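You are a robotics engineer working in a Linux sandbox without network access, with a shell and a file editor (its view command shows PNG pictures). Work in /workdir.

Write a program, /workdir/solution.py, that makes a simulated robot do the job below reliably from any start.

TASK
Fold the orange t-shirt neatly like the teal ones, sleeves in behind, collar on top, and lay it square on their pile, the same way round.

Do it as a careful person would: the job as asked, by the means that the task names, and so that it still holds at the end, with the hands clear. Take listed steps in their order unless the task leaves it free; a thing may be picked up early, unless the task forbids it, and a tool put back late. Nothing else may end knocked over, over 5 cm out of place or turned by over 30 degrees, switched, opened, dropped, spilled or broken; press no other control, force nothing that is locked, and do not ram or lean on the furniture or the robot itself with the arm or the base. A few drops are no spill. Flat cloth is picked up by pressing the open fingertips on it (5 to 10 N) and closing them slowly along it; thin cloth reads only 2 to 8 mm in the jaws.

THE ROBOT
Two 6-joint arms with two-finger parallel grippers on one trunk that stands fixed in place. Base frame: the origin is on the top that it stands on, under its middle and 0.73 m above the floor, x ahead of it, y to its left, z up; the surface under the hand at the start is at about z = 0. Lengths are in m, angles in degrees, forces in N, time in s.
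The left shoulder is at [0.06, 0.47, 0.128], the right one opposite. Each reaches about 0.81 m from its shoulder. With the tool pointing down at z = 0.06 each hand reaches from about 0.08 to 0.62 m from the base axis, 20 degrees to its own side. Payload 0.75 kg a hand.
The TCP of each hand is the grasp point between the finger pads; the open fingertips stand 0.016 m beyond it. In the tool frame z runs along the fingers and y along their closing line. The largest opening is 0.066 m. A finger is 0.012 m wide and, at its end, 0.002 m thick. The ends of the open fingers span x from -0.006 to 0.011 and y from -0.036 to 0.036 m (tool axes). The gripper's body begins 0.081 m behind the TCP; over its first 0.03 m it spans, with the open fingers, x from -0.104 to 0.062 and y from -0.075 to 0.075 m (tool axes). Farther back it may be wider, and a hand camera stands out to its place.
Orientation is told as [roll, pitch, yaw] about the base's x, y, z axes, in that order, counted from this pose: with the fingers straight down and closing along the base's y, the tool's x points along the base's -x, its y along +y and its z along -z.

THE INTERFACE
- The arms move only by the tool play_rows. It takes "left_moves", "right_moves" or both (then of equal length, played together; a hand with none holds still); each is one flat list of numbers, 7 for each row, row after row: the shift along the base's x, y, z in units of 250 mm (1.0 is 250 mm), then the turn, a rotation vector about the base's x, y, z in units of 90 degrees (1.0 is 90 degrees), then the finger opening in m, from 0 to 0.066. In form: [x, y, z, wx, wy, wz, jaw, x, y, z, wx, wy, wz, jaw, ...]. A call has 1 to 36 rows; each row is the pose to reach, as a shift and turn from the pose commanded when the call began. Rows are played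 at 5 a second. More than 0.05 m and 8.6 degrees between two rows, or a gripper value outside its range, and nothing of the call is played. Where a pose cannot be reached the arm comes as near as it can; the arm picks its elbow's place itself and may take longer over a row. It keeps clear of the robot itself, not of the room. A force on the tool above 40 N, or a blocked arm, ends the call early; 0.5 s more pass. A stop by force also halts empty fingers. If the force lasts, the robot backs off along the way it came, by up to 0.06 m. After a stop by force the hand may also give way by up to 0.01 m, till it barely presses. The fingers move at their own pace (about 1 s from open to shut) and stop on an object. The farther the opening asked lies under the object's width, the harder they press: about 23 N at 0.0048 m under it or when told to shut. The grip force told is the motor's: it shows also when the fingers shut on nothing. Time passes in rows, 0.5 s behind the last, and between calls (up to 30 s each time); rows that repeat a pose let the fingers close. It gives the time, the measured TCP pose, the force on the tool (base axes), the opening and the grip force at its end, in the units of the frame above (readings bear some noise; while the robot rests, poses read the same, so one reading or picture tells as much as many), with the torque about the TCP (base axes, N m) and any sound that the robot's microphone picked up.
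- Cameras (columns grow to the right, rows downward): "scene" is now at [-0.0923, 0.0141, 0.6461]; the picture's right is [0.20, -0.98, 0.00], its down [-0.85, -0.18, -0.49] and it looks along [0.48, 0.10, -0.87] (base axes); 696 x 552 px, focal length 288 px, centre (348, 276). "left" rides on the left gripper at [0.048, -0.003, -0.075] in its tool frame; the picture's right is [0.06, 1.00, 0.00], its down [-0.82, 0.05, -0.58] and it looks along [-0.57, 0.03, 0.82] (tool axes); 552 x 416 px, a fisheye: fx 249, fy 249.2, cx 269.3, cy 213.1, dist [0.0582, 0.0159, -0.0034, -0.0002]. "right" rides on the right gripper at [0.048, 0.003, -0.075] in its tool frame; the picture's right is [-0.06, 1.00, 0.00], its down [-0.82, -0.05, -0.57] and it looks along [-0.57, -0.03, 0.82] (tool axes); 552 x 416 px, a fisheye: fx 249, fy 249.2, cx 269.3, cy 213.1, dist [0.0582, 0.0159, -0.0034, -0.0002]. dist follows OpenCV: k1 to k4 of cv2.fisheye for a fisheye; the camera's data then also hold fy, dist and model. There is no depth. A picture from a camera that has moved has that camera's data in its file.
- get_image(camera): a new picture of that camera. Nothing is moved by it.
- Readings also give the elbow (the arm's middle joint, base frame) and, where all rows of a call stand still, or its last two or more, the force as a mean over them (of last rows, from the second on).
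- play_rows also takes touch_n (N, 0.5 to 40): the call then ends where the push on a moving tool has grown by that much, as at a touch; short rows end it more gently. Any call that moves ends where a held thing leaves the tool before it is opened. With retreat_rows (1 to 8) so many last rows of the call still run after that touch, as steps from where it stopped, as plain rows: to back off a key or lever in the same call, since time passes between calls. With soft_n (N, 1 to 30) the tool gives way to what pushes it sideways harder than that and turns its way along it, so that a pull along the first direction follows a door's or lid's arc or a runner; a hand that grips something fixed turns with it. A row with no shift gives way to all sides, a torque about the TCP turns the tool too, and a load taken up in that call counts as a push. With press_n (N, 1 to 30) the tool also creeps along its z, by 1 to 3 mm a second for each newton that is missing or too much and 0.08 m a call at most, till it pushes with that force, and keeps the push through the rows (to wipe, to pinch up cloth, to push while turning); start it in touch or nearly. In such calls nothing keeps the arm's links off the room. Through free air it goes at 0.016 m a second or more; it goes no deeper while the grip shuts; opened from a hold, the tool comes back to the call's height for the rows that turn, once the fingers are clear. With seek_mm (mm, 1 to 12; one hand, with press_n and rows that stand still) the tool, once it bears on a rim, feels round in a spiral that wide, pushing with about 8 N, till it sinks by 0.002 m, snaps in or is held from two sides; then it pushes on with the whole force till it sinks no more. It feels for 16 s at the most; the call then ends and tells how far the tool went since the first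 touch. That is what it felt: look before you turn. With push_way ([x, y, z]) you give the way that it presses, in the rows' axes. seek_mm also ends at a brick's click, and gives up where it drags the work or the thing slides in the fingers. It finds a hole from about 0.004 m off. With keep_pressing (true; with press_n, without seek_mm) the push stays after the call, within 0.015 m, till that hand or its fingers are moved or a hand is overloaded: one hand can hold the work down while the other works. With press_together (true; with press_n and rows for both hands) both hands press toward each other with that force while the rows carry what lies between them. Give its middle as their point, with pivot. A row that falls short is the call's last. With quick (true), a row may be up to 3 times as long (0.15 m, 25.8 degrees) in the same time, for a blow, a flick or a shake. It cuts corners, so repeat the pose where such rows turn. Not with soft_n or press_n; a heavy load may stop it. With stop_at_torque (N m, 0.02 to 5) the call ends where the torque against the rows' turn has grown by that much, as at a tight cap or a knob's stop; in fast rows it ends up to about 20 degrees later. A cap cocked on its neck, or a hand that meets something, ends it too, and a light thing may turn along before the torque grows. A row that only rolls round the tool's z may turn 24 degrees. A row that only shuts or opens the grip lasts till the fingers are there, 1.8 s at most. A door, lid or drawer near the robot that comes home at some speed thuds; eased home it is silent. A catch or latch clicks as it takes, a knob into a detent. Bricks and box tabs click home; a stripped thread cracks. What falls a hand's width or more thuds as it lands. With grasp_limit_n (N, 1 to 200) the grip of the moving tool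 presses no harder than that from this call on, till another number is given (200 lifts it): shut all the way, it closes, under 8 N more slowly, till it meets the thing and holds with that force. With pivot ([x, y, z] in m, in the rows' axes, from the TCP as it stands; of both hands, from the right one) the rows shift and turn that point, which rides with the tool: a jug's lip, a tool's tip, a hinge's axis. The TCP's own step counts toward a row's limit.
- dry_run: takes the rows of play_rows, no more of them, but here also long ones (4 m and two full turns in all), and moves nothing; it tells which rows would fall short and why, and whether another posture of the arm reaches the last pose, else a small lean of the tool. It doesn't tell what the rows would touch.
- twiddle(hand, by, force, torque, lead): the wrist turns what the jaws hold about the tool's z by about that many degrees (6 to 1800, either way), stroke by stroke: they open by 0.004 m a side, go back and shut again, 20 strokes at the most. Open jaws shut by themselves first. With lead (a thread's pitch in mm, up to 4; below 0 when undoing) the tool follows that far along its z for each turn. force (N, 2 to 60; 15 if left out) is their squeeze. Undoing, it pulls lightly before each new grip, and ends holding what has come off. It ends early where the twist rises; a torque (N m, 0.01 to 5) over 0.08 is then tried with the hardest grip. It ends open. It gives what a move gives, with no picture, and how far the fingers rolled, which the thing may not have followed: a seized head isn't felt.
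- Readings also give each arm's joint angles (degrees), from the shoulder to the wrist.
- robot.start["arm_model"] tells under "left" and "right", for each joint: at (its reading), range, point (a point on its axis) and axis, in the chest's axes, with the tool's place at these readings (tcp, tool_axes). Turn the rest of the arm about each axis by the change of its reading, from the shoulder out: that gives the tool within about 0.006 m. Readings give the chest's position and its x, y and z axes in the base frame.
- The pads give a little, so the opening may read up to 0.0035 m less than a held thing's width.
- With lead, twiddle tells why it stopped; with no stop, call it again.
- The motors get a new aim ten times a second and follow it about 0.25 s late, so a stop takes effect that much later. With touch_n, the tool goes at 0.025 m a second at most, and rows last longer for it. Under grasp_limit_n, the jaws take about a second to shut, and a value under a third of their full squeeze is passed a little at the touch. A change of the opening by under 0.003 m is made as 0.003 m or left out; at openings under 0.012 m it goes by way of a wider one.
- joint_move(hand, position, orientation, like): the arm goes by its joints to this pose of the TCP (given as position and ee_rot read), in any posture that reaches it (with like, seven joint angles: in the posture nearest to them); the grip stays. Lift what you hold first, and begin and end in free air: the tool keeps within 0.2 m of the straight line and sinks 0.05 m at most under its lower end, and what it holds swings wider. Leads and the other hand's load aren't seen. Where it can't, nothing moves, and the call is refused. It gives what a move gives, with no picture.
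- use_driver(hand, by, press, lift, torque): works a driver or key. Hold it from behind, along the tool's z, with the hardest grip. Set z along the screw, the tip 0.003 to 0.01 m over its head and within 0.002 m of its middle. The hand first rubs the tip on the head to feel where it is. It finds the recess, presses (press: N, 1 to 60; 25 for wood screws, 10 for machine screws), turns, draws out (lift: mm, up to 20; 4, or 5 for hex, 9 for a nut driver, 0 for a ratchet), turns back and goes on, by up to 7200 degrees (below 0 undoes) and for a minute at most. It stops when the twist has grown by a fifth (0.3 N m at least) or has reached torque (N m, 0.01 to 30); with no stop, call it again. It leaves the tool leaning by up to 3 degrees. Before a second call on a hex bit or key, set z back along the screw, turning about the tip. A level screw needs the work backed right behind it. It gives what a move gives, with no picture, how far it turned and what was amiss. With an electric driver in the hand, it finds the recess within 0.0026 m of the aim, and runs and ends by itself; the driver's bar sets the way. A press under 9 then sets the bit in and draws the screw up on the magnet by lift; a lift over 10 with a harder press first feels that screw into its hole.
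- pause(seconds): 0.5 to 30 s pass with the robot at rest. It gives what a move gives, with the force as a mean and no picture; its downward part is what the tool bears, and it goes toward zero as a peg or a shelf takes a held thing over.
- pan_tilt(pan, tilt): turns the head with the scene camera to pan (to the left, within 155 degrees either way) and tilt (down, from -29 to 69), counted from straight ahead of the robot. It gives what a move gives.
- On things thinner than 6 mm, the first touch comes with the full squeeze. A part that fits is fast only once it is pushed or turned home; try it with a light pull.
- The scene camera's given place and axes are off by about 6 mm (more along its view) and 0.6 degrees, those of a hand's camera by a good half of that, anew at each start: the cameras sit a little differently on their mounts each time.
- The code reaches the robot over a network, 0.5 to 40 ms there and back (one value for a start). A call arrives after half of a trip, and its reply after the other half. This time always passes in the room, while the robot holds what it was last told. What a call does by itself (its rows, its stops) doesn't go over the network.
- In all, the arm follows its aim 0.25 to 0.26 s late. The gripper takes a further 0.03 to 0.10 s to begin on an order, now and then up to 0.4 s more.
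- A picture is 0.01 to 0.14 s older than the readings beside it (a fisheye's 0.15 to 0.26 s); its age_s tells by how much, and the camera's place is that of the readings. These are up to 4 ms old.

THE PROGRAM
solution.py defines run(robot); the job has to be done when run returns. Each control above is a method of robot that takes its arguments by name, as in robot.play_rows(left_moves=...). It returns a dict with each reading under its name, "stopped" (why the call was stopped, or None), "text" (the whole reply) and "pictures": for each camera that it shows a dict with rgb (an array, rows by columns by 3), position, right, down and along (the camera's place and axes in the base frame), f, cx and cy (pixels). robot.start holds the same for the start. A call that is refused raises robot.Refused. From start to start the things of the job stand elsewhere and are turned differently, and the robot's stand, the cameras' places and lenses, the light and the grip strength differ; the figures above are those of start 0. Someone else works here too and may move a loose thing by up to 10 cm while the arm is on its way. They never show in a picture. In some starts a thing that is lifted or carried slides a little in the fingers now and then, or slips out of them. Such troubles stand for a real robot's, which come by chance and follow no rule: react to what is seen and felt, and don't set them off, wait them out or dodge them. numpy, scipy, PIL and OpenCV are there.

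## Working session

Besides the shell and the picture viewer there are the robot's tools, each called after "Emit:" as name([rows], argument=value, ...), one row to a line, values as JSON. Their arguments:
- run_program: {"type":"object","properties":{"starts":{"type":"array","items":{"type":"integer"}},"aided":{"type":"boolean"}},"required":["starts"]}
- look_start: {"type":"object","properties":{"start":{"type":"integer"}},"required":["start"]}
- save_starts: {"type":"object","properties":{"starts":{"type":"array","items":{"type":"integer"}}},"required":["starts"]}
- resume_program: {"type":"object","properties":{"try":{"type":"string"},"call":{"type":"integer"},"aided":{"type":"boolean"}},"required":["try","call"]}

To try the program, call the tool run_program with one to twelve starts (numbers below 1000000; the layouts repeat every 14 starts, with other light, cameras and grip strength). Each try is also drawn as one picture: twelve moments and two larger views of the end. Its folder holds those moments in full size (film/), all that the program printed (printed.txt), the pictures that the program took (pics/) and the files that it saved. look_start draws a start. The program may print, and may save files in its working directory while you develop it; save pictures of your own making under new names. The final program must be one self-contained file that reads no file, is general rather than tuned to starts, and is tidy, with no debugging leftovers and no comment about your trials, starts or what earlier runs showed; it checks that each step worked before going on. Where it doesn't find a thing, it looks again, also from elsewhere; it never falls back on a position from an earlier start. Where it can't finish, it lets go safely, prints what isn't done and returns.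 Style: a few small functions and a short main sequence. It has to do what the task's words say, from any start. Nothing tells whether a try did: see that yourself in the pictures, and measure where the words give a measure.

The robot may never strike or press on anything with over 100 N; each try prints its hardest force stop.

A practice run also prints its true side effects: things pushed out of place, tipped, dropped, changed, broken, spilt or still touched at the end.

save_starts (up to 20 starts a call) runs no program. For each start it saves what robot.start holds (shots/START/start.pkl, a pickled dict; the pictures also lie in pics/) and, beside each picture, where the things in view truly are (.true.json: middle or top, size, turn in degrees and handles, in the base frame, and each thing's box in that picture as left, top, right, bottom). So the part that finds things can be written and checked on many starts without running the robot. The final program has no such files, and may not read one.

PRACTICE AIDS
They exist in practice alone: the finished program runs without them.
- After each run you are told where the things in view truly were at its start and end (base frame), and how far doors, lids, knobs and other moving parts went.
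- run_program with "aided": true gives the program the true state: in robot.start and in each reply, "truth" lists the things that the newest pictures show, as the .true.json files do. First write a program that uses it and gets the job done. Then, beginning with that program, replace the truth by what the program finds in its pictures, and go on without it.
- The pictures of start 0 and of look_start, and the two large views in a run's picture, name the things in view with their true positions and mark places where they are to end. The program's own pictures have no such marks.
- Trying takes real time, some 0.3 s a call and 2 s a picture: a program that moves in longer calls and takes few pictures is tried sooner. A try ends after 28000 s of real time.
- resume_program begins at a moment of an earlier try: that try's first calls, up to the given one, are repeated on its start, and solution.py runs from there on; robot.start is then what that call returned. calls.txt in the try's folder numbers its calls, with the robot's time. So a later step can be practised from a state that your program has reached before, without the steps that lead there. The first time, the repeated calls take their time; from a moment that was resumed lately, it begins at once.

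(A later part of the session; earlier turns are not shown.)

View /tmp/a.png

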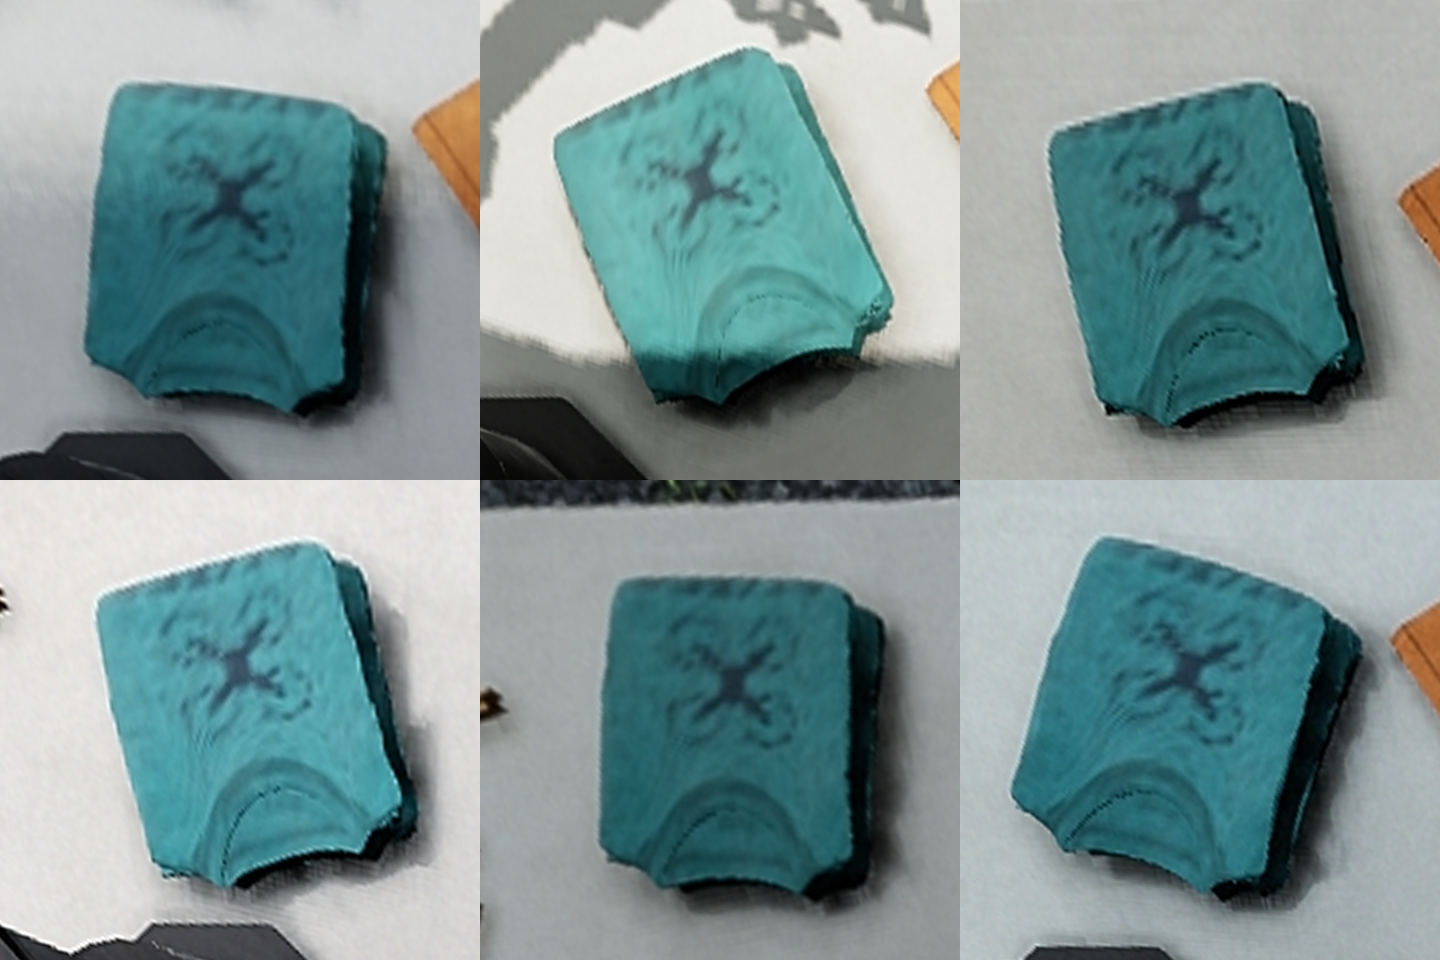

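View /tmp/b.png

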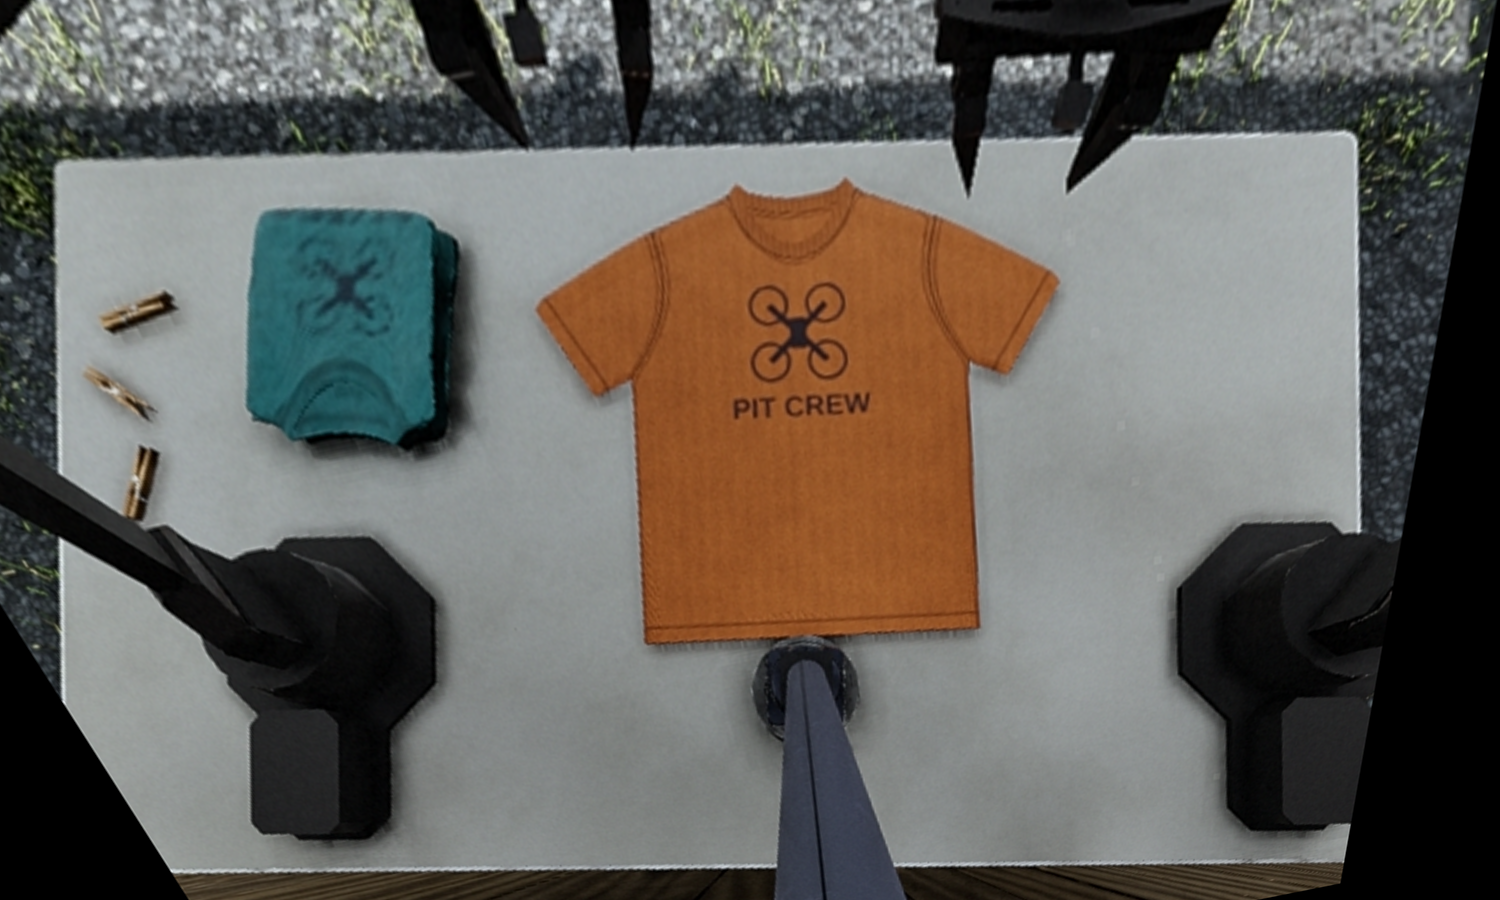

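Emit:
look_start(start=4)

```text
t: 0.0
left_position: [0.35, 0.0534, 0.2057]
left_ee_rot: [0.7, 0.5, -0.1]
left_ft_force: [0.2, 0.3, -0.4]
left_ft_torque: [0.04, 0.03, -0.03]
left_finger_gap: 0.0659
left_grasp_force: 0.1
left_joint angles: [55.2, 34.0, 0.0, 44.2, 0.0, 102.7, 55.0]
left_elbow: [0.1839, 0.2921, 0.344]
right_position: [0.3689, -0.3563, 0.2867]
right_ee_rot: [-0.2, 0.4, 0.2]
right_ft_force: [-0.3, 0.0, -0.7]
right_ft_torque: [-0.01, -0.02, 0.01]
right_finger_gap: 0.0659
right_grasp_force: 0.0
right_joint angles: [20.3, -4.5, 0.0, 84.0, -0.1, 101.0, 20.0]
right_elbow: [0.094, -0.458, 0.432]
chest position: [-0.0, -0.0001, 0.128]
chest axes: [[1.0, 0.0, 0.0], [0.0, 1.0, 0.0], [0.0, 0.0, 1.0]]
head pan, tilt: [-20.1, 66.0]
pictures: runs/002_start4/pics/000_scene.png, runs/002_start4/pics/000_right.png, runs/002_start4/pics/000_left.png
```

View /workdir/runs/002_start4/pics/000_scene.png

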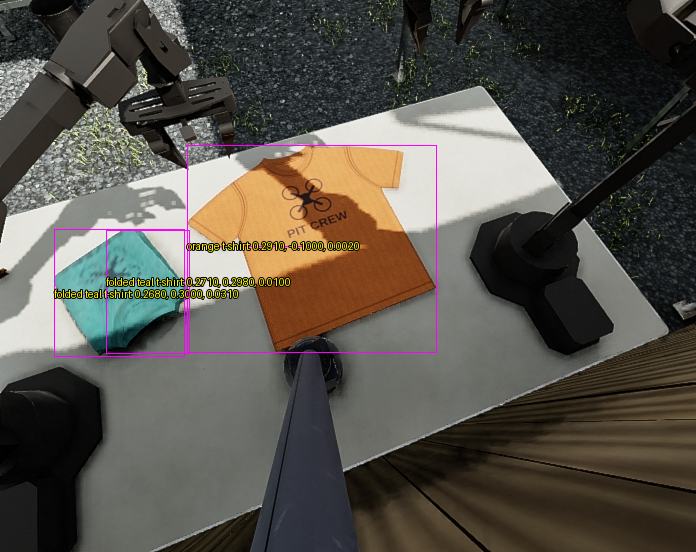

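View /workdir/runs/002_start4/pics/000_left.png

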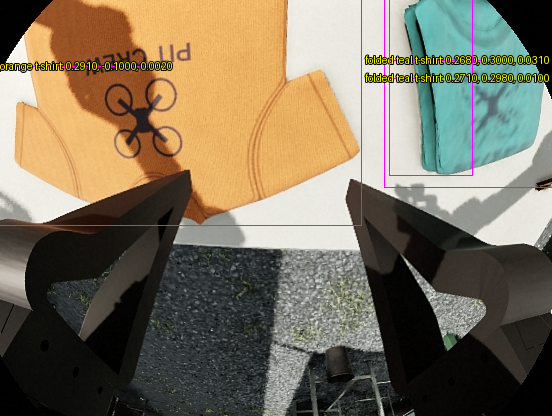

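```bash
mkdir -p /workdir/dev; cd /workdir; cat > dev/lib0.py <<'E'
import numpy as np, cv2, time
from scipy.spatial.transform import Rotation as Rot, Slerp
HANDS=('left','right')
def rot(r,p,y): return Rot.from_euler('xyz',[r,p,y],degrees=True)
class Arms:
    def __init__(s,robot):
        s.robot=robot; s.last=robot.start
        s.cmd={h:[np.array(s.last[h+'_position'],float),rot(*s.last[h+'_ee_rot']),0.066] for h in HANDS}
    def pos(s,h): return np.array(s.last[h+'_position'])
    def ori(s,h): return rot(*s.last[h+'_ee_rot'])
    def show(s,tag,hs=HANDS):
        r=s.last
        for h in hs:
            print(f"{tag} t={r['t']} {h} pos={r[h+'_position']} cmd={np.round(s.cmd[h][0],4).tolist()} rot={r[h+'_ee_rot']} F={r[h+'_ft_force']} gap={r[h+'_finger_gap']} gf={r[h+'_grasp_force']} stop={r['stopped']}")
    def play(s,paths,**kw):
        n=len(next(iter(paths.values())))
        for i in range(0,n,36):
            a={}
            for h,p in paths.items():
                P,R,_=s.cmd[h]
                a[h+'_moves']=[float(v) for q,r,g in p[i:i+36] for v in (*((q-P)/0.25),*((r*R.inv()).as_rotvec()/(np.pi/2)),g)]
            s.last=s.robot.play_rows(**a,**kw)
            for h,p in paths.items():
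                s.cmd[h]=list(p[i:i+36][-1])
                if s.last['stopped'] or 'press_n' in kw: s.cmd[h][0]=s.pos(h)
            if s.last['stopped']: break
        return s.last
    def go(s,step=0.04,turn=7.5,hold=0,opts={},**goals):
        ways={h:[tuple(s.cmd[h])]+[ (np.array(p,float),r,g) for p,r,g in (w if isinstance(w,list) else [w])] for h,w in goals.items()}
        paths={h:[] for h in ways}
        for k in range(1,len(next(iter(ways.values())))):
            n=max(1,*[int(np.ceil(max(np.linalg.norm(w[k][0]-w[k-1][0])/step,np.degrees((w[k][1]*w[k-1][1].inv()).magnitude())/turn,abs(w[k][2]-w[k-1][2])/0.008))) for w in ways.values()])
            for h,w in ways.items():
                (p0,r0,g0),(p1,r1,g1)=w[k-1],w[k]
                d=(r1*r0.inv()).as_rotvec()
                paths[h]+=[(p0+(p1-p0)*t,Rot.from_rotvec(d*t)*r0,g0+(g1-g0)*t) for t in np.arange(1,n+1)/n]
        for h in paths: paths[h]+=[paths[h][-1]]*hold
        return s.play(paths,**opts)
E
cat > dev/e1.py <<'E'
def run(robot):
    A=Arms(robot)
    r=robot.pan_tilt(pan=0,tilt=62); print(r['text'], r.keys())
    R=rot(0,0,0)
    A.go(left=((0.37,0.205,0.06),R,0.05),right=((0.3,-0.35,0.2),R,0.066)); A.show('above'); print(A.last['text'],A.last.get('truth'),A.last['pictures'].keys())
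    A.go(left=((0.37,0.205,0.03),R,0.05),step=0.01); A.show('near',['left'])
    A.go(left=[((0.37,0.205,0.03),R,0.05)],hold=8,opts=dict(press_n=7)); A.show('press',['left']); print(A.last['text'])
    robot.get_image(camera='left');robot.get_image(camera='scene')
    p=A.cmd['left'][0]
    A.go(left=[(p,R,0.0)],hold=3,opts=dict(press_n=7)); A.show('shut',['left']); print(A.last['text'])
    robot.get_image(camera='left');robot.get_image(camera='scene')
    A.go(left=[((0.37,0.18,0.08),R,0.0),((0.37,0.1,0.12),R,0.0)],step=0.02); A.show('up',['left']); print(A.last['text'])
    robot.get_image(camera='left');robot.get_image(camera='scene')
    A.go(left=[((0.37,0.02,0.09),R,0.0),((0.33,-0.1,0.04),R,0.0)],step=0.02); A.show('over',['left'])
    robot.get_image(camera='left');robot.get_image(camera='scene')
    A.go(left=[((0.33,-0.1,0.04),R,0.04),((0.33,-0.1,0.15),R,0.04),((0.3,0.3,0.2),R,0.04)]); A.show('away',['left'])
    robot.get_image(camera='left');r=robot.get_image(camera='scene');print(r['truth'])
E
cat dev/lib0.py dev/e1.py > solution.py
```

```text
(no output)
```

Emit:
run_program(starts=[0], aided=true)

```text
start 0: the program ran to its end; ended at 25 s after 18 calls; force stops 0; side effects: none; picture: runs/003_start0/film.png
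truly, at the start (base frame, m): orange t-shirt middle [0.291, 0.0, 0.002], its own corners (two of the hem, then the upper outer ends) [[0.054, 0.159, 0.002], [0.065, -0.174, 0.002], [0.415, -0.248, 0.003], [0.397, 0.256, 0.003]], the middle of its top edge [0.494, 0.007, 0.002], 100% lying open; folded teal t-shirt middle [0.311, 0.426, 0.031], turned 71.0 degrees; folded teal t-shirt middle [0.313, 0.42, 0.01], turned 69.0 degrees
truly, at the end (base frame, m): orange t-shirt middle [0.289, -0.035, 0.005], its own corners (two of the hem, then the upper outer ends) [[0.052, 0.075, 0.007], [0.073, -0.168, 0.002], [0.423, -0.233, 0.002], [0.376, -0.041, 0.022]], the middle of its top edge [0.493, 0.025, 0.002], 72% lying open
 0.0182] cmd=[0.3716, 0.2043, 0.0182] rot=[-1.3, -1.0, 0.0] F=[-2.2, 1.4, 9.2] gap=0.0031 gf=22.7 stop=None
t: 11.2
left_position: [0.3716, 0.2043, 0.0182]
left_ee_rot: [-1.3, -1.0, 0.0]
left_ft_force: [-2.2, 1.4, 9.2]
left_mean force: [-0.78, 0.79, 9.24]
left_ft_torque: [-0.13, -0.11, 0.03]
left_finger_gap: 0.0031
left_grasp_force: 22.7
left_joint angles: [40.3, 19.9, 0.0, 105.1, 0.4, 53.5, 40.0]
left_elbow: [0.1808, 0.368, 0.39]
right_position: [0.2999, -0.3501, 0.2019]
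right_ee_rot: [0.2, 0.6, -0.1]
right_ft_force: [3.4, 2.2, 0.5]
right_mean force: [3.97, 2.41, 1.13]
right_ft_torque: [-0.08, 0.08, -0.01]
right_finger_gap: 0.066
right_grasp_force: 0.1
right_joint angles: [26.2, -16.6, 0.0, 112.5, 0.5, 84.6, 26.2]
right_elbow: [0.034, -0.483, 0.433]
left joints allow a turn about the tool's z of: [210.0, -130.0]
chest position: [-0.0, -0.0001, 0.1281]
chest axes: [[1.0, 0.0, 0.0001], [0.0, 1.0, 0.0001], [-0.0001, -0.0001, 1.0]]
head pan, tilt: [0.0, 61.9]
up t=13.6 left pos=[0.3664, 0.1048, 0.1107] cmd=[0.37, 0.1, 0.12] rot=[-0.4, 0.0, 0.0] F=[-7.2, 7.3, -2.8] gap=0.0031 gf=22.9 stop=None
t: 13.6
left_position: [0.3664, 0.1048, 0.1107]
left_ee_rot: [-0.4, 0.0, 0.0]
left_ft_force: [-7.2, 7.3, -2.8]
left_ft_torque: [-0.17, -0.07, 0.05]
left_finger_gap: 0.0031
left_grasp_force: 22.9
left_joint angles: [49.9, 25.4, 0.0, 76.7, 0.3, 77.6, 49.8]
left_elbow: [0.1769, 0.33, 0.3741]
right_position: [0.2998, -0.3502, 0.2019]
right_ee_rot: [0.2, 0.6, -0.1]
right_ft_force: [3.3, 1.6, 0.7]
right_ft_torque: [-0.1, 0.06, -0.02]
right_finger_gap: 0.066
right_grasp_force: 0.0
right_joint angles: [26.2, -16.6, 0.0, 112.5, 0.5, 84.6, 26.2]
right_elbow: [0.034, -0.483, 0.433]
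left joints allow a turn about the tool's z of: [220.0, -120.0]
chest position: [-0.0, -0.0001, 0.1281]
chest axes: [[1.0, 0.0, 0.0], [0.0, 1.0, 0.0], [0.0, 0.0, 1.0]]
head pan, tilt: [0.0, 61.9]
over t=16.2 left pos=[0.342, -0.0532, 0.0462] cmd=[0.33, -0.1, 0.04] rot=[-0.1, -0.1, 0.0] F=[-2.4, 6.5, 0.6] gap=0.0031 gf=23.2 stop=None
away t=24.8 left pos=[0.341, -0.0521, 0.0371] cmd=[0.3, 0.3, 0.2] rot=[0.5, 0.4, 0.0] F=[2.2, -3.4, -1.0] gap=0.0401 gf=0.0 stop=None
[{'name': 'orange t-shirt', 'centre': [0.289, -0.035, 0.005], 'corners': [[0.059, 0.1, 0.013], [0.073, -0.168, 0.002], [0.413, -0.241, 0.002], [0.493, 0.051, 0.012]], 'top_z': 0.029, 'own_corners': [[0.052, 0.075, 0.007], [0.073, -0.168, 0.002], [0.423, -0.233, 0.002], [0.376, -0.041, 0.022]], 'lies_open': 0.72, 'neck': [0.493, 0.025, 0.002]}]
```

```bash
cd /workdir/runs/003_start0; ls . pics film; cat calls.txt | cut -c1-250; grep -v '^left_\|^right_\|^chest\|^head' printed.txt | cut -c1-400
```

```text
.:
calls.txt
film
film.png
pics
printed.txt
solution.py

film:
00_0s.png
01_7s.png
02_7s.png
03_7s.png
04_11s.png
05_14s.png
06_14s.png
07_16s.png
08_25s.png
09_25s.png
10_25s.png
11_25s.png

pics:
000_left.json
000_left.png
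000_right.json
000_right.png
000_scene.json
000_scene.png
006_left.json
006_left.png
007_scene.json
007_scene.png
009_left.json
009_left.png
010_scene.json
010_scene.png
012_left.json
012_left.png
013_scene.json
013_scene.png
015_left.json
015_left.png
016_scene.json
016_scene.png
019_left.json
019_left.png
020_scene.json
020_scene.png
1 1.2 s pan_tilt
2 3.6 s play_rows
3 4.8 s play_rows
4 7.1 s play_rows
5 7.1 s get_image
6 7.1 s get_image
7 11.2 s play_rows
8 11.3 s get_image
9 11.3 s get_image
10 13.6 s play_rows
11 13.7 s get_image
12 13.7 s get_image
13 16.2 s play_rows
14 16.2 s get_image
15 16.3 s get_image
16 24.8 s play_rows
17 24.9 s get_image
18 24.9 s get_image
t: 1.2
above t=3.6 left pos=[0.3688, 0.2055, 0.0616] cmd=[0.37, 0.205, 0.06] rot=[-0.2, -0.1, -0.2] F=[3.4, -3.4, 1.3] gap=0.0495 gf=0.0 stop=None
above t=3.6 right pos=[0.3006, -0.3497, 0.2023] cmd=[0.3, -0.35, 0.2] rot=[0.1, 0.6, 0.0] F=[5.5, 3.5, 2.6] gap=0.066 gf=0.0 stop=None
t: 3.6
left joints allow a turn about the tool's z of: [210.0, -130.0]
right joints allow a turn about the tool's z of: [150.0, -200.0]
near t=4.8 left pos=[0.3701, 0.2053, 0.0394] cmd=[0.37, 0.205, 0.03] rot=[-0.8, -0.8, -0.1] F=[1.9, -0.7, 2.6] gap=0.0495 gf=0.1 stop=None
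press t=7.1 left pos=[0.3717, 0.2036, 0.0187] cmd=[0.3717, 0.2036, 0.0187] rot=[-1.2, -1.3, -0.1] F=[-1.1, 0.3, 16.5] gap=0.0497 gf=0.6 stop=None
t: 7.1
left joints allow a turn about the tool's z of: [210.0, -130.0]
shut t=11.2 left pos=[0.3716, 0.2043, 0.0182] cmd=[0.3716, 0.2043, 0.0182] rot=[-1.3, -1.0, 0.0] F=[-2.2, 1.4, 9.2] gap=0.0031 gf=22.7 stop=None
t: 11.2
left joints allow a turn about the tool's z of: [210.0, -130.0]
up t=13.6 left pos=[0.3664, 0.1048, 0.1107] cmd=[0.37, 0.1, 0.12] rot=[-0.4, 0.0, 0.0] F=[-7.2, 7.3, -2.8] gap=0.0031 gf=22.9 stop=None
t: 13.6
left joints allow a turn about the tool's z of: [220.0, -120.0]
over t=16.2 left pos=[0.342, -0.0532, 0.0462] cmd=[0.33, -0.1, 0.04] rot=[-0.1, -0.1, 0.0] F=[-2.4, 6.5, 0.6] gap=0.0031 gf=23.2 stop=None
away t=24.8 left pos=[0.341, -0.0521, 0.0371] cmd=[0.3, 0.3, 0.2] rot=[0.5, 0.4, 0.0] F=[2.2, -3.4, -1.0] gap=0.0401 gf=0.0 stop=None
[{'name': 'orange t-shirt', 'centre': [0.289, -0.035, 0.005], 'corners': [[0.059, 0.1, 0.013], [0.073, -0.168, 0.002], [0.413, -0.241, 0.002], [0.493, 0.051, 0.012]], 'top_z': 0.029, 'own_corners': [[0.052, 0.075, 0.007], [0.073, -0.168, 0.002], [0.423, -0.233, 0.002], [0.376, -0.041, 0.022]], 'lies_open': 0.72, 'neck': [0.493, 0.025, 0.002]}]
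```

View /workdir/runs/003_start0/film.png

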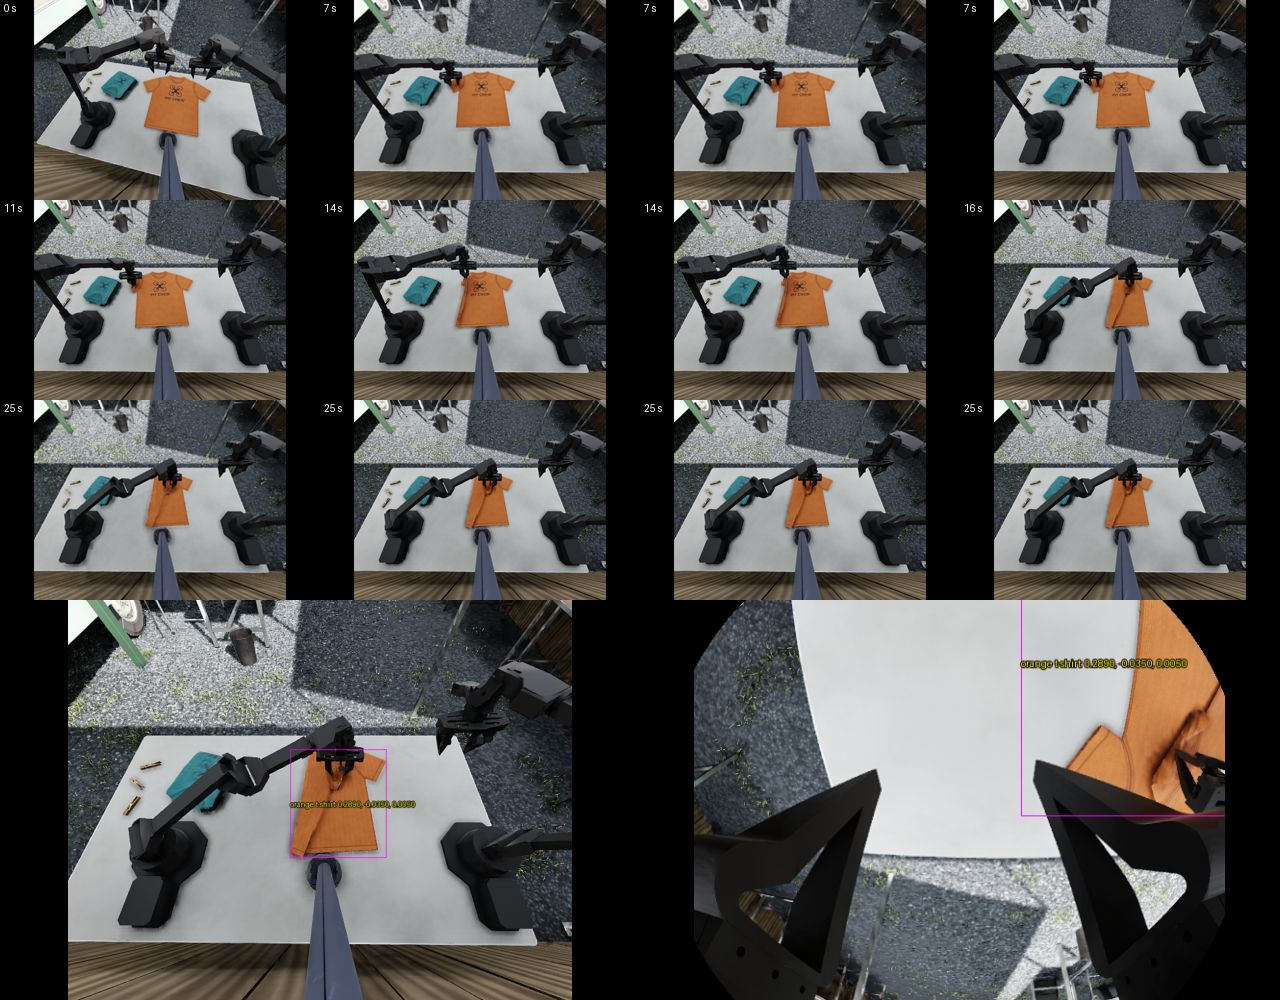

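```bash
cd /workdir/runs/003_start0; python3 -c "
import cv2,numpy as np
L=[cv2.imread(f'pics/{n}_left.png') for n in ['006','009','012','019']]
S=[cv2.resize(cv2.imread(f'pics/{n}_scene.png')[150:358,210:486],None,fx=2,fy=2,interpolation=cv2.INTER_CUBIC) for n in ['013','020']]
cv2.imwrite('/tmp/a.png',np.vstack([np.hstack(L[:3]),np.hstack([L[3]]+S)]))
"; sed -n 1,60p printed.txt | cut -c1-300
```

```text
t: 1.2
left_position: [0.3346, 0.116, 0.2065]
left_ee_rot: [0.6, 0.5, 0.0]
left_ft_force: [-0.9, 2.5, -1.6]
left_ft_torque: [-0.1, -0.09, 0.01]
left_finger_gap: 0.066
left_grasp_force: 0.1
left_joint angles: [52.2, 18.3, 0.0, 69.3, 0.0, 93.1, 52.1]
left_elbow: [0.1529, 0.3508, 0.3941]
right_position: [0.3374, -0.1083, 0.2067]
right_ee_rot: [-0.6, 0.5, 0.0]
right_ft_force: [0.7, 0.5, 0.2]
right_ft_torque: [-0.08, -0.01, -0.01]
right_finger_gap: 0.066
right_grasp_force: 0.1
right_joint angles: [52.5, 20.1, 0.0, 66.7, 0.1, 94.0, 52.5]
right_elbow: [0.157, -0.3442, 0.389]
chest position: [-0.0, -0.0001, 0.1281]
chest axes: [[1.0, 0.0, 0.0], [0.0, 1.0, 0.0], [0.0, 0.0, 1.0]]
head pan, tilt: [0.0, 61.9] dict_keys(['stopped', 'text', 't', 'left_position', 'left_ee_rot', 'left_ft_force', 'left_ft_torque', 'left_finger_gap', 'left_grasp_force', 'left_joint angles', 'left_elbow', 'right_position', 'right_ee_rot', 'right_ft_force', 'right_ft_torque', 'right_finger_gap', 'righ
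above t=3.6 left pos=[0.3688, 0.2055, 0.0616] cmd=[0.37, 0.205, 0.06] rot=[-0.2, -0.1, -0.2] F=[3.4, -3.4, 1.3] gap=0.0495 gf=0.0 stop=None
above t=3.6 right pos=[0.3006, -0.3497, 0.2023] cmd=[0.3, -0.35, 0.2] rot=[0.1, 0.6, 0.0] F=[5.5, 3.5, 2.6] gap=0.066 gf=0.0 stop=None
t: 3.6
left_position: [0.3688, 0.2055, 0.0616]
left_ee_rot: [-0.2, -0.1, -0.2]
left_ft_force: [3.4, -3.4, 1.3]
left_ft_torque: [0.18, 0.13, -0.02]
left_finger_gap: 0.0495
left_grasp_force: 0.0
left_joint angles: [40.6, 16.0, 0.0, 101.5, 0.1, 62.3, 40.3]
left_elbow: [0.166, 0.3791, 0.3999]
right_position: [0.3006, -0.3497, 0.2023]
right_ee_rot: [0.1, 0.6, 0.0]
right_ft_force: [5.5, 3.5, 2.6]
right_ft_torque: [-0.15, 0.13, 0.0]
right_finger_gap: 0.066
right_grasp_force: 0.0
right_joint angles: [26.3, -16.4, 0.0, 112.3, 0.4, 84.7, 26.2]
right_elbow: [0.0349, -0.4821, 0.4332]
left joints allow a turn about the tool's z of: [210.0, -130.0]
right joints allow a turn about the tool's z of: [150.0, -200.0]
chest position: [-0.0, -0.0001, 0.1281]
chest axes: [[1.0, 0.0, 0.0], [0.0, 1.0, 0.0], [0.0, 0.0, 1.0]]
head pan, tilt: [0.0, 61.9] [{'name': 'orange t-shirt', 'centre': [0.291, 0.0, 0.002], 'corners': [[0.397, 0.256, 0.003], [0.054, 0.159, 0.002], [0.065, -0.174, 0.002], [0.415, -0.248, 0.003]], 'top_z': 0.008, 'own_corners': [[0.054, 0.159, 0.002], [0.065, -0.174, 0.002], [0.415, -0.248, 0.003], [0.
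near t=4.8 left pos=[0.3701, 0.2053, 0.0394] cmd=[0.37, 0.205, 0.03] rot=[-0.8, -0.8, -0.1] F=[1.9, -0.7, 2.6] gap=0.0495 gf=0.1 stop=None
press t=7.1 left pos=[0.3717, 0.2036, 0.0187] cmd=[0.3717, 0.2036, 0.0187] rot=[-1.2, -1.3, -0.1] F=[-1.1, 0.3, 16.5] gap=0.0497 gf=0.6 stop=None
t: 7.1
left_position: [0.3717, 0.2036, 0.0187]
left_ee_rot: [-1.2, -1.3, -0.1]
left_ft_force: [-1.1, 0.3, 16.5]
left_mean force: [0.68, -1.12, 6.11]
left_ft_torque: [0.54, 0.25, 0.08]
left_finger_gap: 0.0497
left_grasp_force: 0.6
left_joint angles: [40.5, 19.8, 0.0, 105.0, 0.1, 53.4, 40.2]
left_elbow: [0.1799, 0.368, 0.3899]
right_position: [0.3003, -0.35, 0.202]
right_ee_rot: [0.2, 0.6, -0.1]
right_ft_force: [5.2, 2.4, 1.5]
right_mean force: [4.51, 2.93, 1.9]
```

View /tmp/a.png

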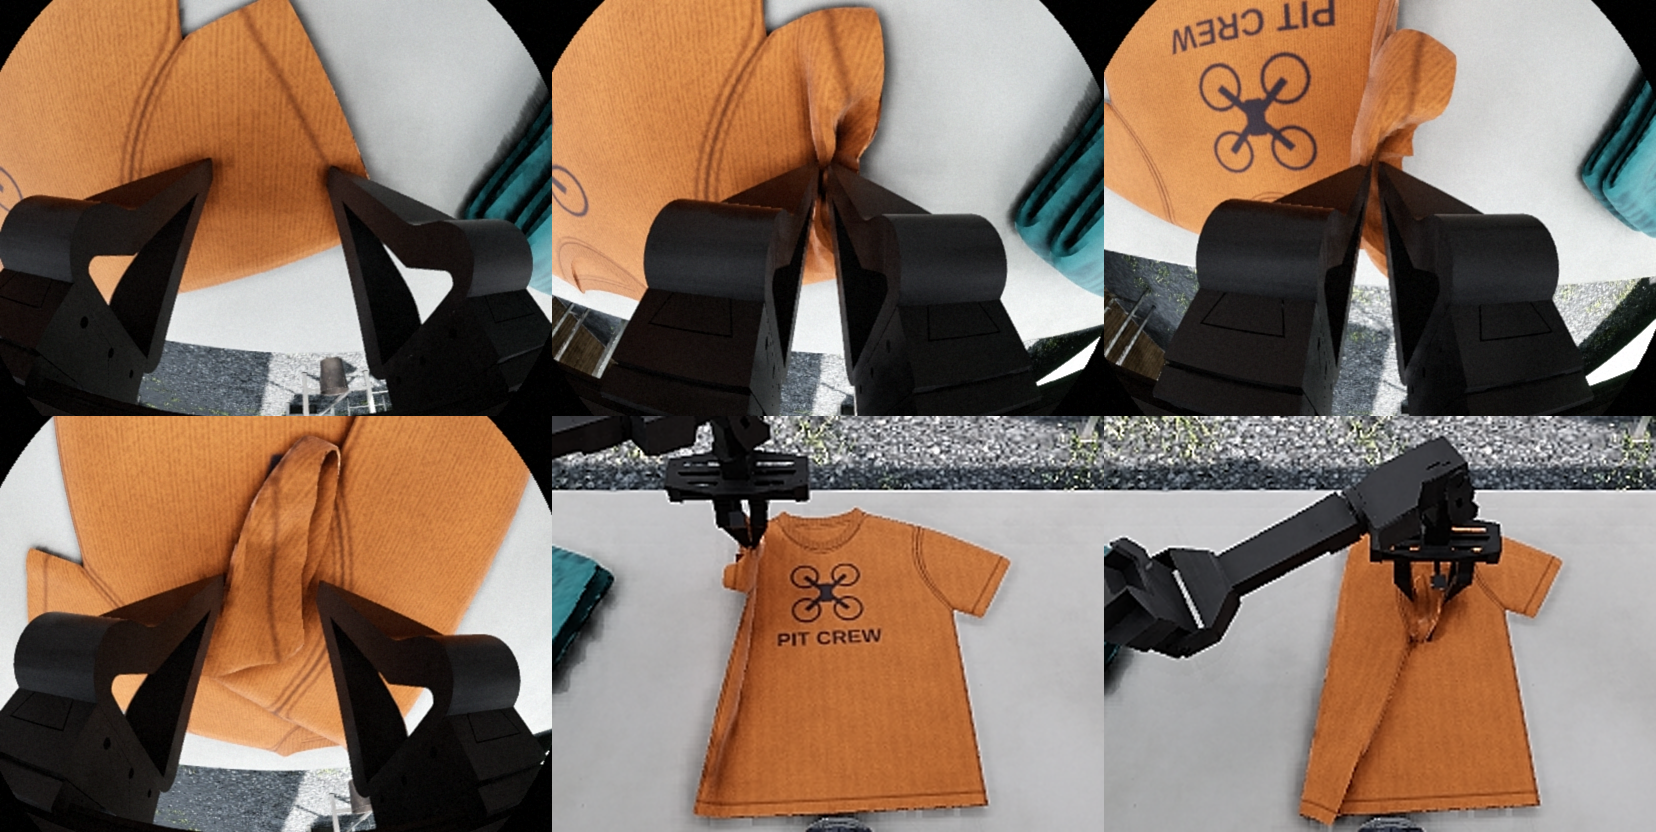

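```bash
cd /workdir; cat > dev/e2.py <<'E'
def extra(r):
    return [l for l in r['text'].split('\n') if not l.startswith(('left_','right_','chest','head','t:')) and 'joints allow' not in l]
def run(robot):
    A=Arms(robot)
    r=robot.pan_tilt(pan=0,tilt=62)
    R=rot(0,0,0)
    def both(x,z,g,R=R): return dict(left=((x,0.107,z),R,g),right=((x,-0.093,z),R,g))
    A.go(**both(0.455,0.04,0.035),step=0.045); A.show('above')
    A.go(**both(0.455,0.04,0.035),hold=6,opts=dict(press_n=6)); A.show('press'); print(extra(A.last))
    pl,pr=A.cmd['left'][0],A.cmd['right'][0]
    A.go(left=(pl,R,0),right=(pr,R,0),opts=dict(press_n=6)); A.show('shut'); print(extra(A.last))
    robot.get_image(camera='left')
    ws=[both(0.285+0.17*np.cos(a),0.02+0.15*np.sin(a),0) for a in np.linspace(0.4,2.0,5)]
    A.go(**{h:[w[h] for w in ws] for h in HANDS},step=0.04); A.show('up'); print(extra(A.last))
    robot.get_image(camera='left');robot.get_image(camera='scene')
    ws=[both(0.16,0.11,0),both(0.125,0.04,0),both(0.125,0.04,0.03),both(0.125,0.12,0.03)]
    A.go(**{h:[w[h] for w in ws] for h in HANDS},step=0.04); A.show('over'); print(extra(A.last))
    robot.get_image(camera='left');r=robot.get_image(camera='scene');print(r['truth'])
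E
cat dev/lib0.py dev/e2.py > solution.py
```

```text
(no output)
```

Emit:
run_program(starts=[0,8], aided=true)

```text
start 0: the program ran to its end; ended at 17 s after 11 calls; force stops 0; side effects: none; picture: runs/004_start0/film.png
truly, at the start (base frame, m): orange t-shirt middle [0.291, 0.0, 0.002], its own corners (two of the hem, then the upper outer ends) [[0.054, 0.159, 0.002], [0.065, -0.174, 0.002], [0.415, -0.248, 0.003], [0.397, 0.256, 0.003]], the middle of its top edge [0.494, 0.007, 0.002], 100% lying open; folded teal t-shirt middle [0.311, 0.426, 0.031], turned 71.0 degrees; folded teal t-shirt middle [0.313, 0.42, 0.01], turned 69.0 degrees
truly, at the end (base frame, m): orange t-shirt middle [0.292, -0.004, 0.002], its own corners (two of the hem, then the upper outer ends) [[0.059, 0.159, 0.002], [0.065, -0.174, 0.002], [0.412, -0.252, 0.002], [0.405, 0.248, 0.002]], the middle of its top edge [0.492, -0.004, 0.002], 100% lying open; folded teal t-shirt middle [0.311, 0.426, 0.031], turned 71.0 degrees; folded teal t-shirt middle [0.313, 0.42, 0.01], turned 69.0 degrees
above t=2.7 left pos=[0.4501, 0.1113, 0.0423] cmd=[0.455, 0.107, 0.04] rot=[0.2, 0.1, 0.2] F=[-8.4, 7.7, -0.4] gap=0.0347 gf=0.0 stop=None
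above t=2.7 right pos=[0.4488, -0.0968, 0.0424] cmd=[0.455, -0.093, 0.04] rot=[0.0, 0.2, 0.1] F=[-7.0, -6.7, 0.0] gap=0.0347 gf=0.0 stop=None
press t=4.6 left pos=[0.4546, 0.1077, 0.0254] cmd=[0.4546, 0.1077, 0.0254] rot=[-0.5, -0.6, 0.1] F=[2.6, -1.4, 2.5] gap=0.0347 gf=0.1 stop=None
press t=4.6 right pos=[0.4528, -0.0932, 0.0245] cmd=[0.4528, -0.0932, 0.0245] rot=[0.6, -0.4, 0.1] F=[0.9, 2.0, 2.3] gap=0.0347 gf=0.2 stop=None
[]
shut t=11.6 left pos=[0.4557, 0.1064, 0.0181] cmd=[0.4557, 0.1064, 0.0181] rot=[-1.1, -0.9, 0.1] F=[3.9, -4.1, 9.3] gap=0.0 gf=1.5 stop=None
shut t=11.6 right pos=[0.4533, -0.0927, 0.0199] cmd=[0.4533, -0.0927, 0.0199] rot=[1.1, -0.6, 0.2] F=[-2.1, -0.9, 6.5] gap=0.0 gf=18.3 stop=None
[]
up t=14.1 left pos=[0.2165, 0.1087, 0.143] cmd=[0.2143, 0.107, 0.1564] rot=[0.8, 0.1, 0.1] F=[3.7, -7.8, 1.2] gap=0.0 gf=0.1 stop=None
up t=14.1 right pos=[0.2174, -0.0937, 0.1425] cmd=[0.2143, -0.093, 0.1564] rot=[-1.0, 0.4, 0.0] F=[3.4, 6.8, 0.5] gap=0.0 gf=19.0 stop=None
[]
over t=17.0 left pos=[0.1253, 0.1135, 0.1047] cmd=[0.125, 0.107, 0.12] rot=[1.7, -0.4, 0.1] F=[-0.8, 0.2, -4.3] gap=0.0296 gf=0.0 stop=None
over t=17.0 right pos=[0.1271, -0.0981, 0.1025] cmd=[0.125, -0.093, 0.12] rot=[-1.6, -0.4, 0.0] F=[-0.2, 0.2, -4.3] gap=0.0302 gf=0.0 stop=None
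[]
[{'name': 'orange t-shirt', 'centre': [0.292, -0.004, 0.002], 'corners': [[0.405, 0.248, 0.002], [0.059, 0.159, 0.002], [0.065, -0.174, 0.002], [0.412, -0.252, 0.002]], 'top_z': 0.008, 'own_corners': [[0.059, 0.159, 0.002], [0.065, -0.174, 0.002], [0.412, -0.252, 0.002], [0.405, 0.248, 0.002]], 'lies_open': 1.0, 'neck': [0.492, -0.004, 0.002]}, {'name': 'folded teal t-shirt', 'centre': [0.311, 0.426, 0.031], 'size': [0.189, 0.229, 0.021], 'yaw': 71.0, 'tilt': 0, 'foot_top_z': [0.021, 0.042]}, {'name': 'folded teal t-shirt', 'centre': [0.313, 0.42, 0.01], 'size': [0.189, 0.229, 0.021], 'yaw': 69.0, 'tilt': 0, 'foot_top_z': [-0.002, 0.022]}]

start 8: the program ran to its end; ended at 13 s after 11 calls; force stops 0; side effects: none; picture: runs/004_start8/film.png
truly, at the start (base frame, m): orange t-shirt middle [0.291, 0.0, 0.002], its own corners (two of the hem, then the upper outer ends) [[0.054, 0.159, 0.002], [0.065, -0.174, 0.002], [0.415, -0.248, 0.003], [0.397, 0.256, 0.003]], the middle of its top edge [0.494, 0.007, 0.002], 100% lying open; folded teal t-shirt middle [0.354, 0.435, 0.031], turned 86.0 degrees; folded teal t-shirt middle [0.355, 0.435, 0.01], turned 84.0 degrees
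truly, at the end (base frame, m): orange t-shirt middle [0.176, -0.003, 0.01], its own corners (two of the hem, then the upper outer ends) [[0.059, 0.158, 0.002], [0.071, -0.174, 0.002], [0.244, -0.083, 0.026], [0.225, 0.179, 0.009]], the middle of its top edge [0.165, 0.002, 0.011], 45% lying open; folded teal t-shirt middle [0.354, 0.435, 0.031], turned 86.0 degrees; folded teal t-shirt middle [0.355, 0.435, 0.01], turned 84.0 degrees
above t=2.9 left pos=[0.4465, 0.1102, 0.0422] cmd=[0.455, 0.107, 0.04] rot=[0.0, 0.3, -0.1] F=[-7.9, 7.1, -0.5] gap=0.0346 gf=0.1 stop=None
above t=2.9 right pos=[0.4491, -0.0947, 0.0402] cmd=[0.455, -0.093, 0.04] rot=[-0.3, 0.3, -0.2] F=[-7.1, -6.6, 0.2] gap=0.0348 gf=0.2 stop=None
press t=4.8 left pos=[0.4509, 0.1063, 0.0245] cmd=[0.4509, 0.1063, 0.0245] rot=[-0.7, -0.5, -0.1] F=[0.9, -1.7, 2.8] gap=0.0346 gf=0.1 stop=None
press t=4.8 right pos=[0.4534, -0.0911, 0.0224] cmd=[0.4534, -0.0911, 0.0224] rot=[0.4, -0.4, -0.2] F=[1.4, 2.7, 3.0] gap=0.0348 gf=0.1 stop=None
[]
shut t=7.3 left pos=[0.4515, 0.1053, 0.0187] cmd=[0.4515, 0.1053, 0.0187] rot=[-1.1, -0.8, 0.0] F=[-3.5, 2.5, 9.9] gap=0.0022 gf=23.6 stop=None
shut t=7.3 right pos=[0.4552, -0.089, 0.019] cmd=[0.4552, -0.089, 0.019] rot=[1.2, -0.9, -0.2] F=[-0.9, -0.3, 7.7] gap=0.0036 gf=22.9 stop=None
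[]
up t=9.8 left pos=[0.2157, 0.107, 0.1386] cmd=[0.2143, 0.107, 0.1564] rot=[0.8, 0.4, -0.1] F=[3.3, -10.3, 1.2] gap=0.0022 gf=22.9 stop=None
up t=9.8 right pos=[0.2144, -0.0937, 0.1431] cmd=[0.2143, -0.093, 0.1564] rot=[-1.1, 0.2, 0.0] F=[3.4, 9.6, 2.0] gap=0.0036 gf=22.7 stop=None
[]
over t=12.8 left pos=[0.125, 0.1137, 0.1005] cmd=[0.125, 0.107, 0.12] rot=[1.7, -0.1, 0.2] F=[-0.5, -0.1, -3.5] gap=0.0305 gf=0.1 stop=None
over t=12.8 right pos=[0.1243, -0.0978, 0.1021] cmd=[0.125, -0.093, 0.12] rot=[-1.5, -0.3, 0.1] F=[-0.3, 0.0, -3.9] gap=0.0302 gf=0.1 stop=None
[]
[{'name': 'orange t-shirt', 'centre': [0.176, -0.003, 0.01], 'corners': [[0.258, 0.161, 0.012], [0.059, 0.158, 0.002], [0.071, -0.174, 0.002], [0.253, -0.166, 0.003]], 'top_z': 0.055, 'own_corners': [[0.059, 0.158, 0.002], [0.071, -0.174, 0.002], [0.244, -0.083, 0.026], [0.225, 0.179, 0.009]], 'lies_open': 0.45, 'neck': [0.165, 0.002, 0.011]}, {'name': 'folded teal t-shirt', 'centre': [0.354, 0.435, 0.031], 'size': [0.189, 0.229, 0.021], 'yaw': 86.0, 'tilt': 0, 'foot_top_z': [0.021, 0.042]}, {'name': 'folded teal t-shirt', 'centre': [0.355, 0.435, 0.01], 'size': [0.189, 0.229, 0.021], 'yaw': 84.0, 'tilt': 0, 'foot_top_z': [-0.002, 0.022]}]
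```

```bash
cd /workdir/runs; ls -la --time-style=full-iso */printed.txt; ls -la --time-style=full-iso 00[45]*/pics/*.png
```

```text
-rw-r--r-- 1 agent agent 6561 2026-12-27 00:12:30.939425735 +0000 003_start0/printed.txt
-rw-r--r-- 1 agent agent 2075 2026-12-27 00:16:19.831434101 +0000 004_start0/printed.txt
-rw-r--r-- 1 agent agent 2089 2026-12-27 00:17:07.823435855 +0000 004_start8/printed.txt
-rw-r--r-- 1 agent agent 382729 1970-01-01 00:00:00.000000000 +0000 004_start0/pics/000_left.png
-rw-r--r-- 1 agent agent 385976 1970-01-01 00:00:00.000000000 +0000 004_start0/pics/000_right.png
-rw-r--r-- 1 agent agent 646567 1970-01-01 00:00:00.000000000 +0000 004_start0/pics/000_scene.png
-rw-r--r-- 1 agent agent 359777 1970-01-01 00:00:00.000000000 +0000 004_start0/pics/006_left.png
-rw-r--r-- 1 agent agent 355575 1970-01-01 00:00:00.000000000 +0000 004_start0/pics/008_left.png
-rw-r--r-- 1 agent agent 655622 1970-01-01 00:00:00.000000000 +0000 004_start0/pics/009_scene.png
-rw-r--r-- 1 agent agent 353401 1970-01-01 00:00:00.000000000 +0000 004_start0/pics/011_left.png
-rw-r--r-- 1 agent agent 660095 1970-01-01 00:00:00.000000000 +0000 004_start0/pics/012_scene.png
-rw-r--r-- 1 agent agent 382159 1970-01-01 00:00:00.000000000 +0000 004_start8/pics/000_left.png
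-rw-r--r-- 1 agent agent 314388 1970-01-01 00:00:00.000000000 +0000 004_start8/pics/000_right.png
-rw-r--r-- 1 agent agent 588902 1970-01-01 00:00:00.000000000 +0000 004_start8/pics/000_scene.png
-rw-r--r-- 1 agent agent 353441 1970-01-01 00:00:00.000000000 +0000 004_start8/pics/006_left.png
-rw-r--r-- 1 agent agent 352611 1970-01-01 00:00:00.000000000 +0000 004_start8/pics/008_left.png
-rw-r--r-- 1 agent agent 609566 1970-01-01 00:00:00.000000000 +0000 004_start8/pics/009_scene.png
-rw-r--r-- 1 agent agent 349950 1970-01-01 00:00:00.000000000 +0000 004_start8/pics/011_left.png
-rw-r--r-- 1 agent agent 613234 1970-01-01 00:00:00.000000000 +0000 004_start8/pics/012_scene.png
```

```bash
cd /workdir/runs/; python3 -c "
import cv2,numpy as np
L=[cv2.imread(f'004_start{s}/pics/{n}_left.png') for s,n in [(0,'006'),(8,'006'),(8,'008'),(8,'011')]]
S=[cv2.resize(cv2.imread(f'004_start8/pics/{n}_scene.png')[170:378,210:486],None,fx=2,fy=2,interpolation=cv2.INTER_CUBIC) for n in ['009','012']]
cv2.imwrite('/tmp/a.png',np.vstack([np.hstack(L[:3]),np.hstack([L[3]]+S)]))
"
```

```text
(no output)
```

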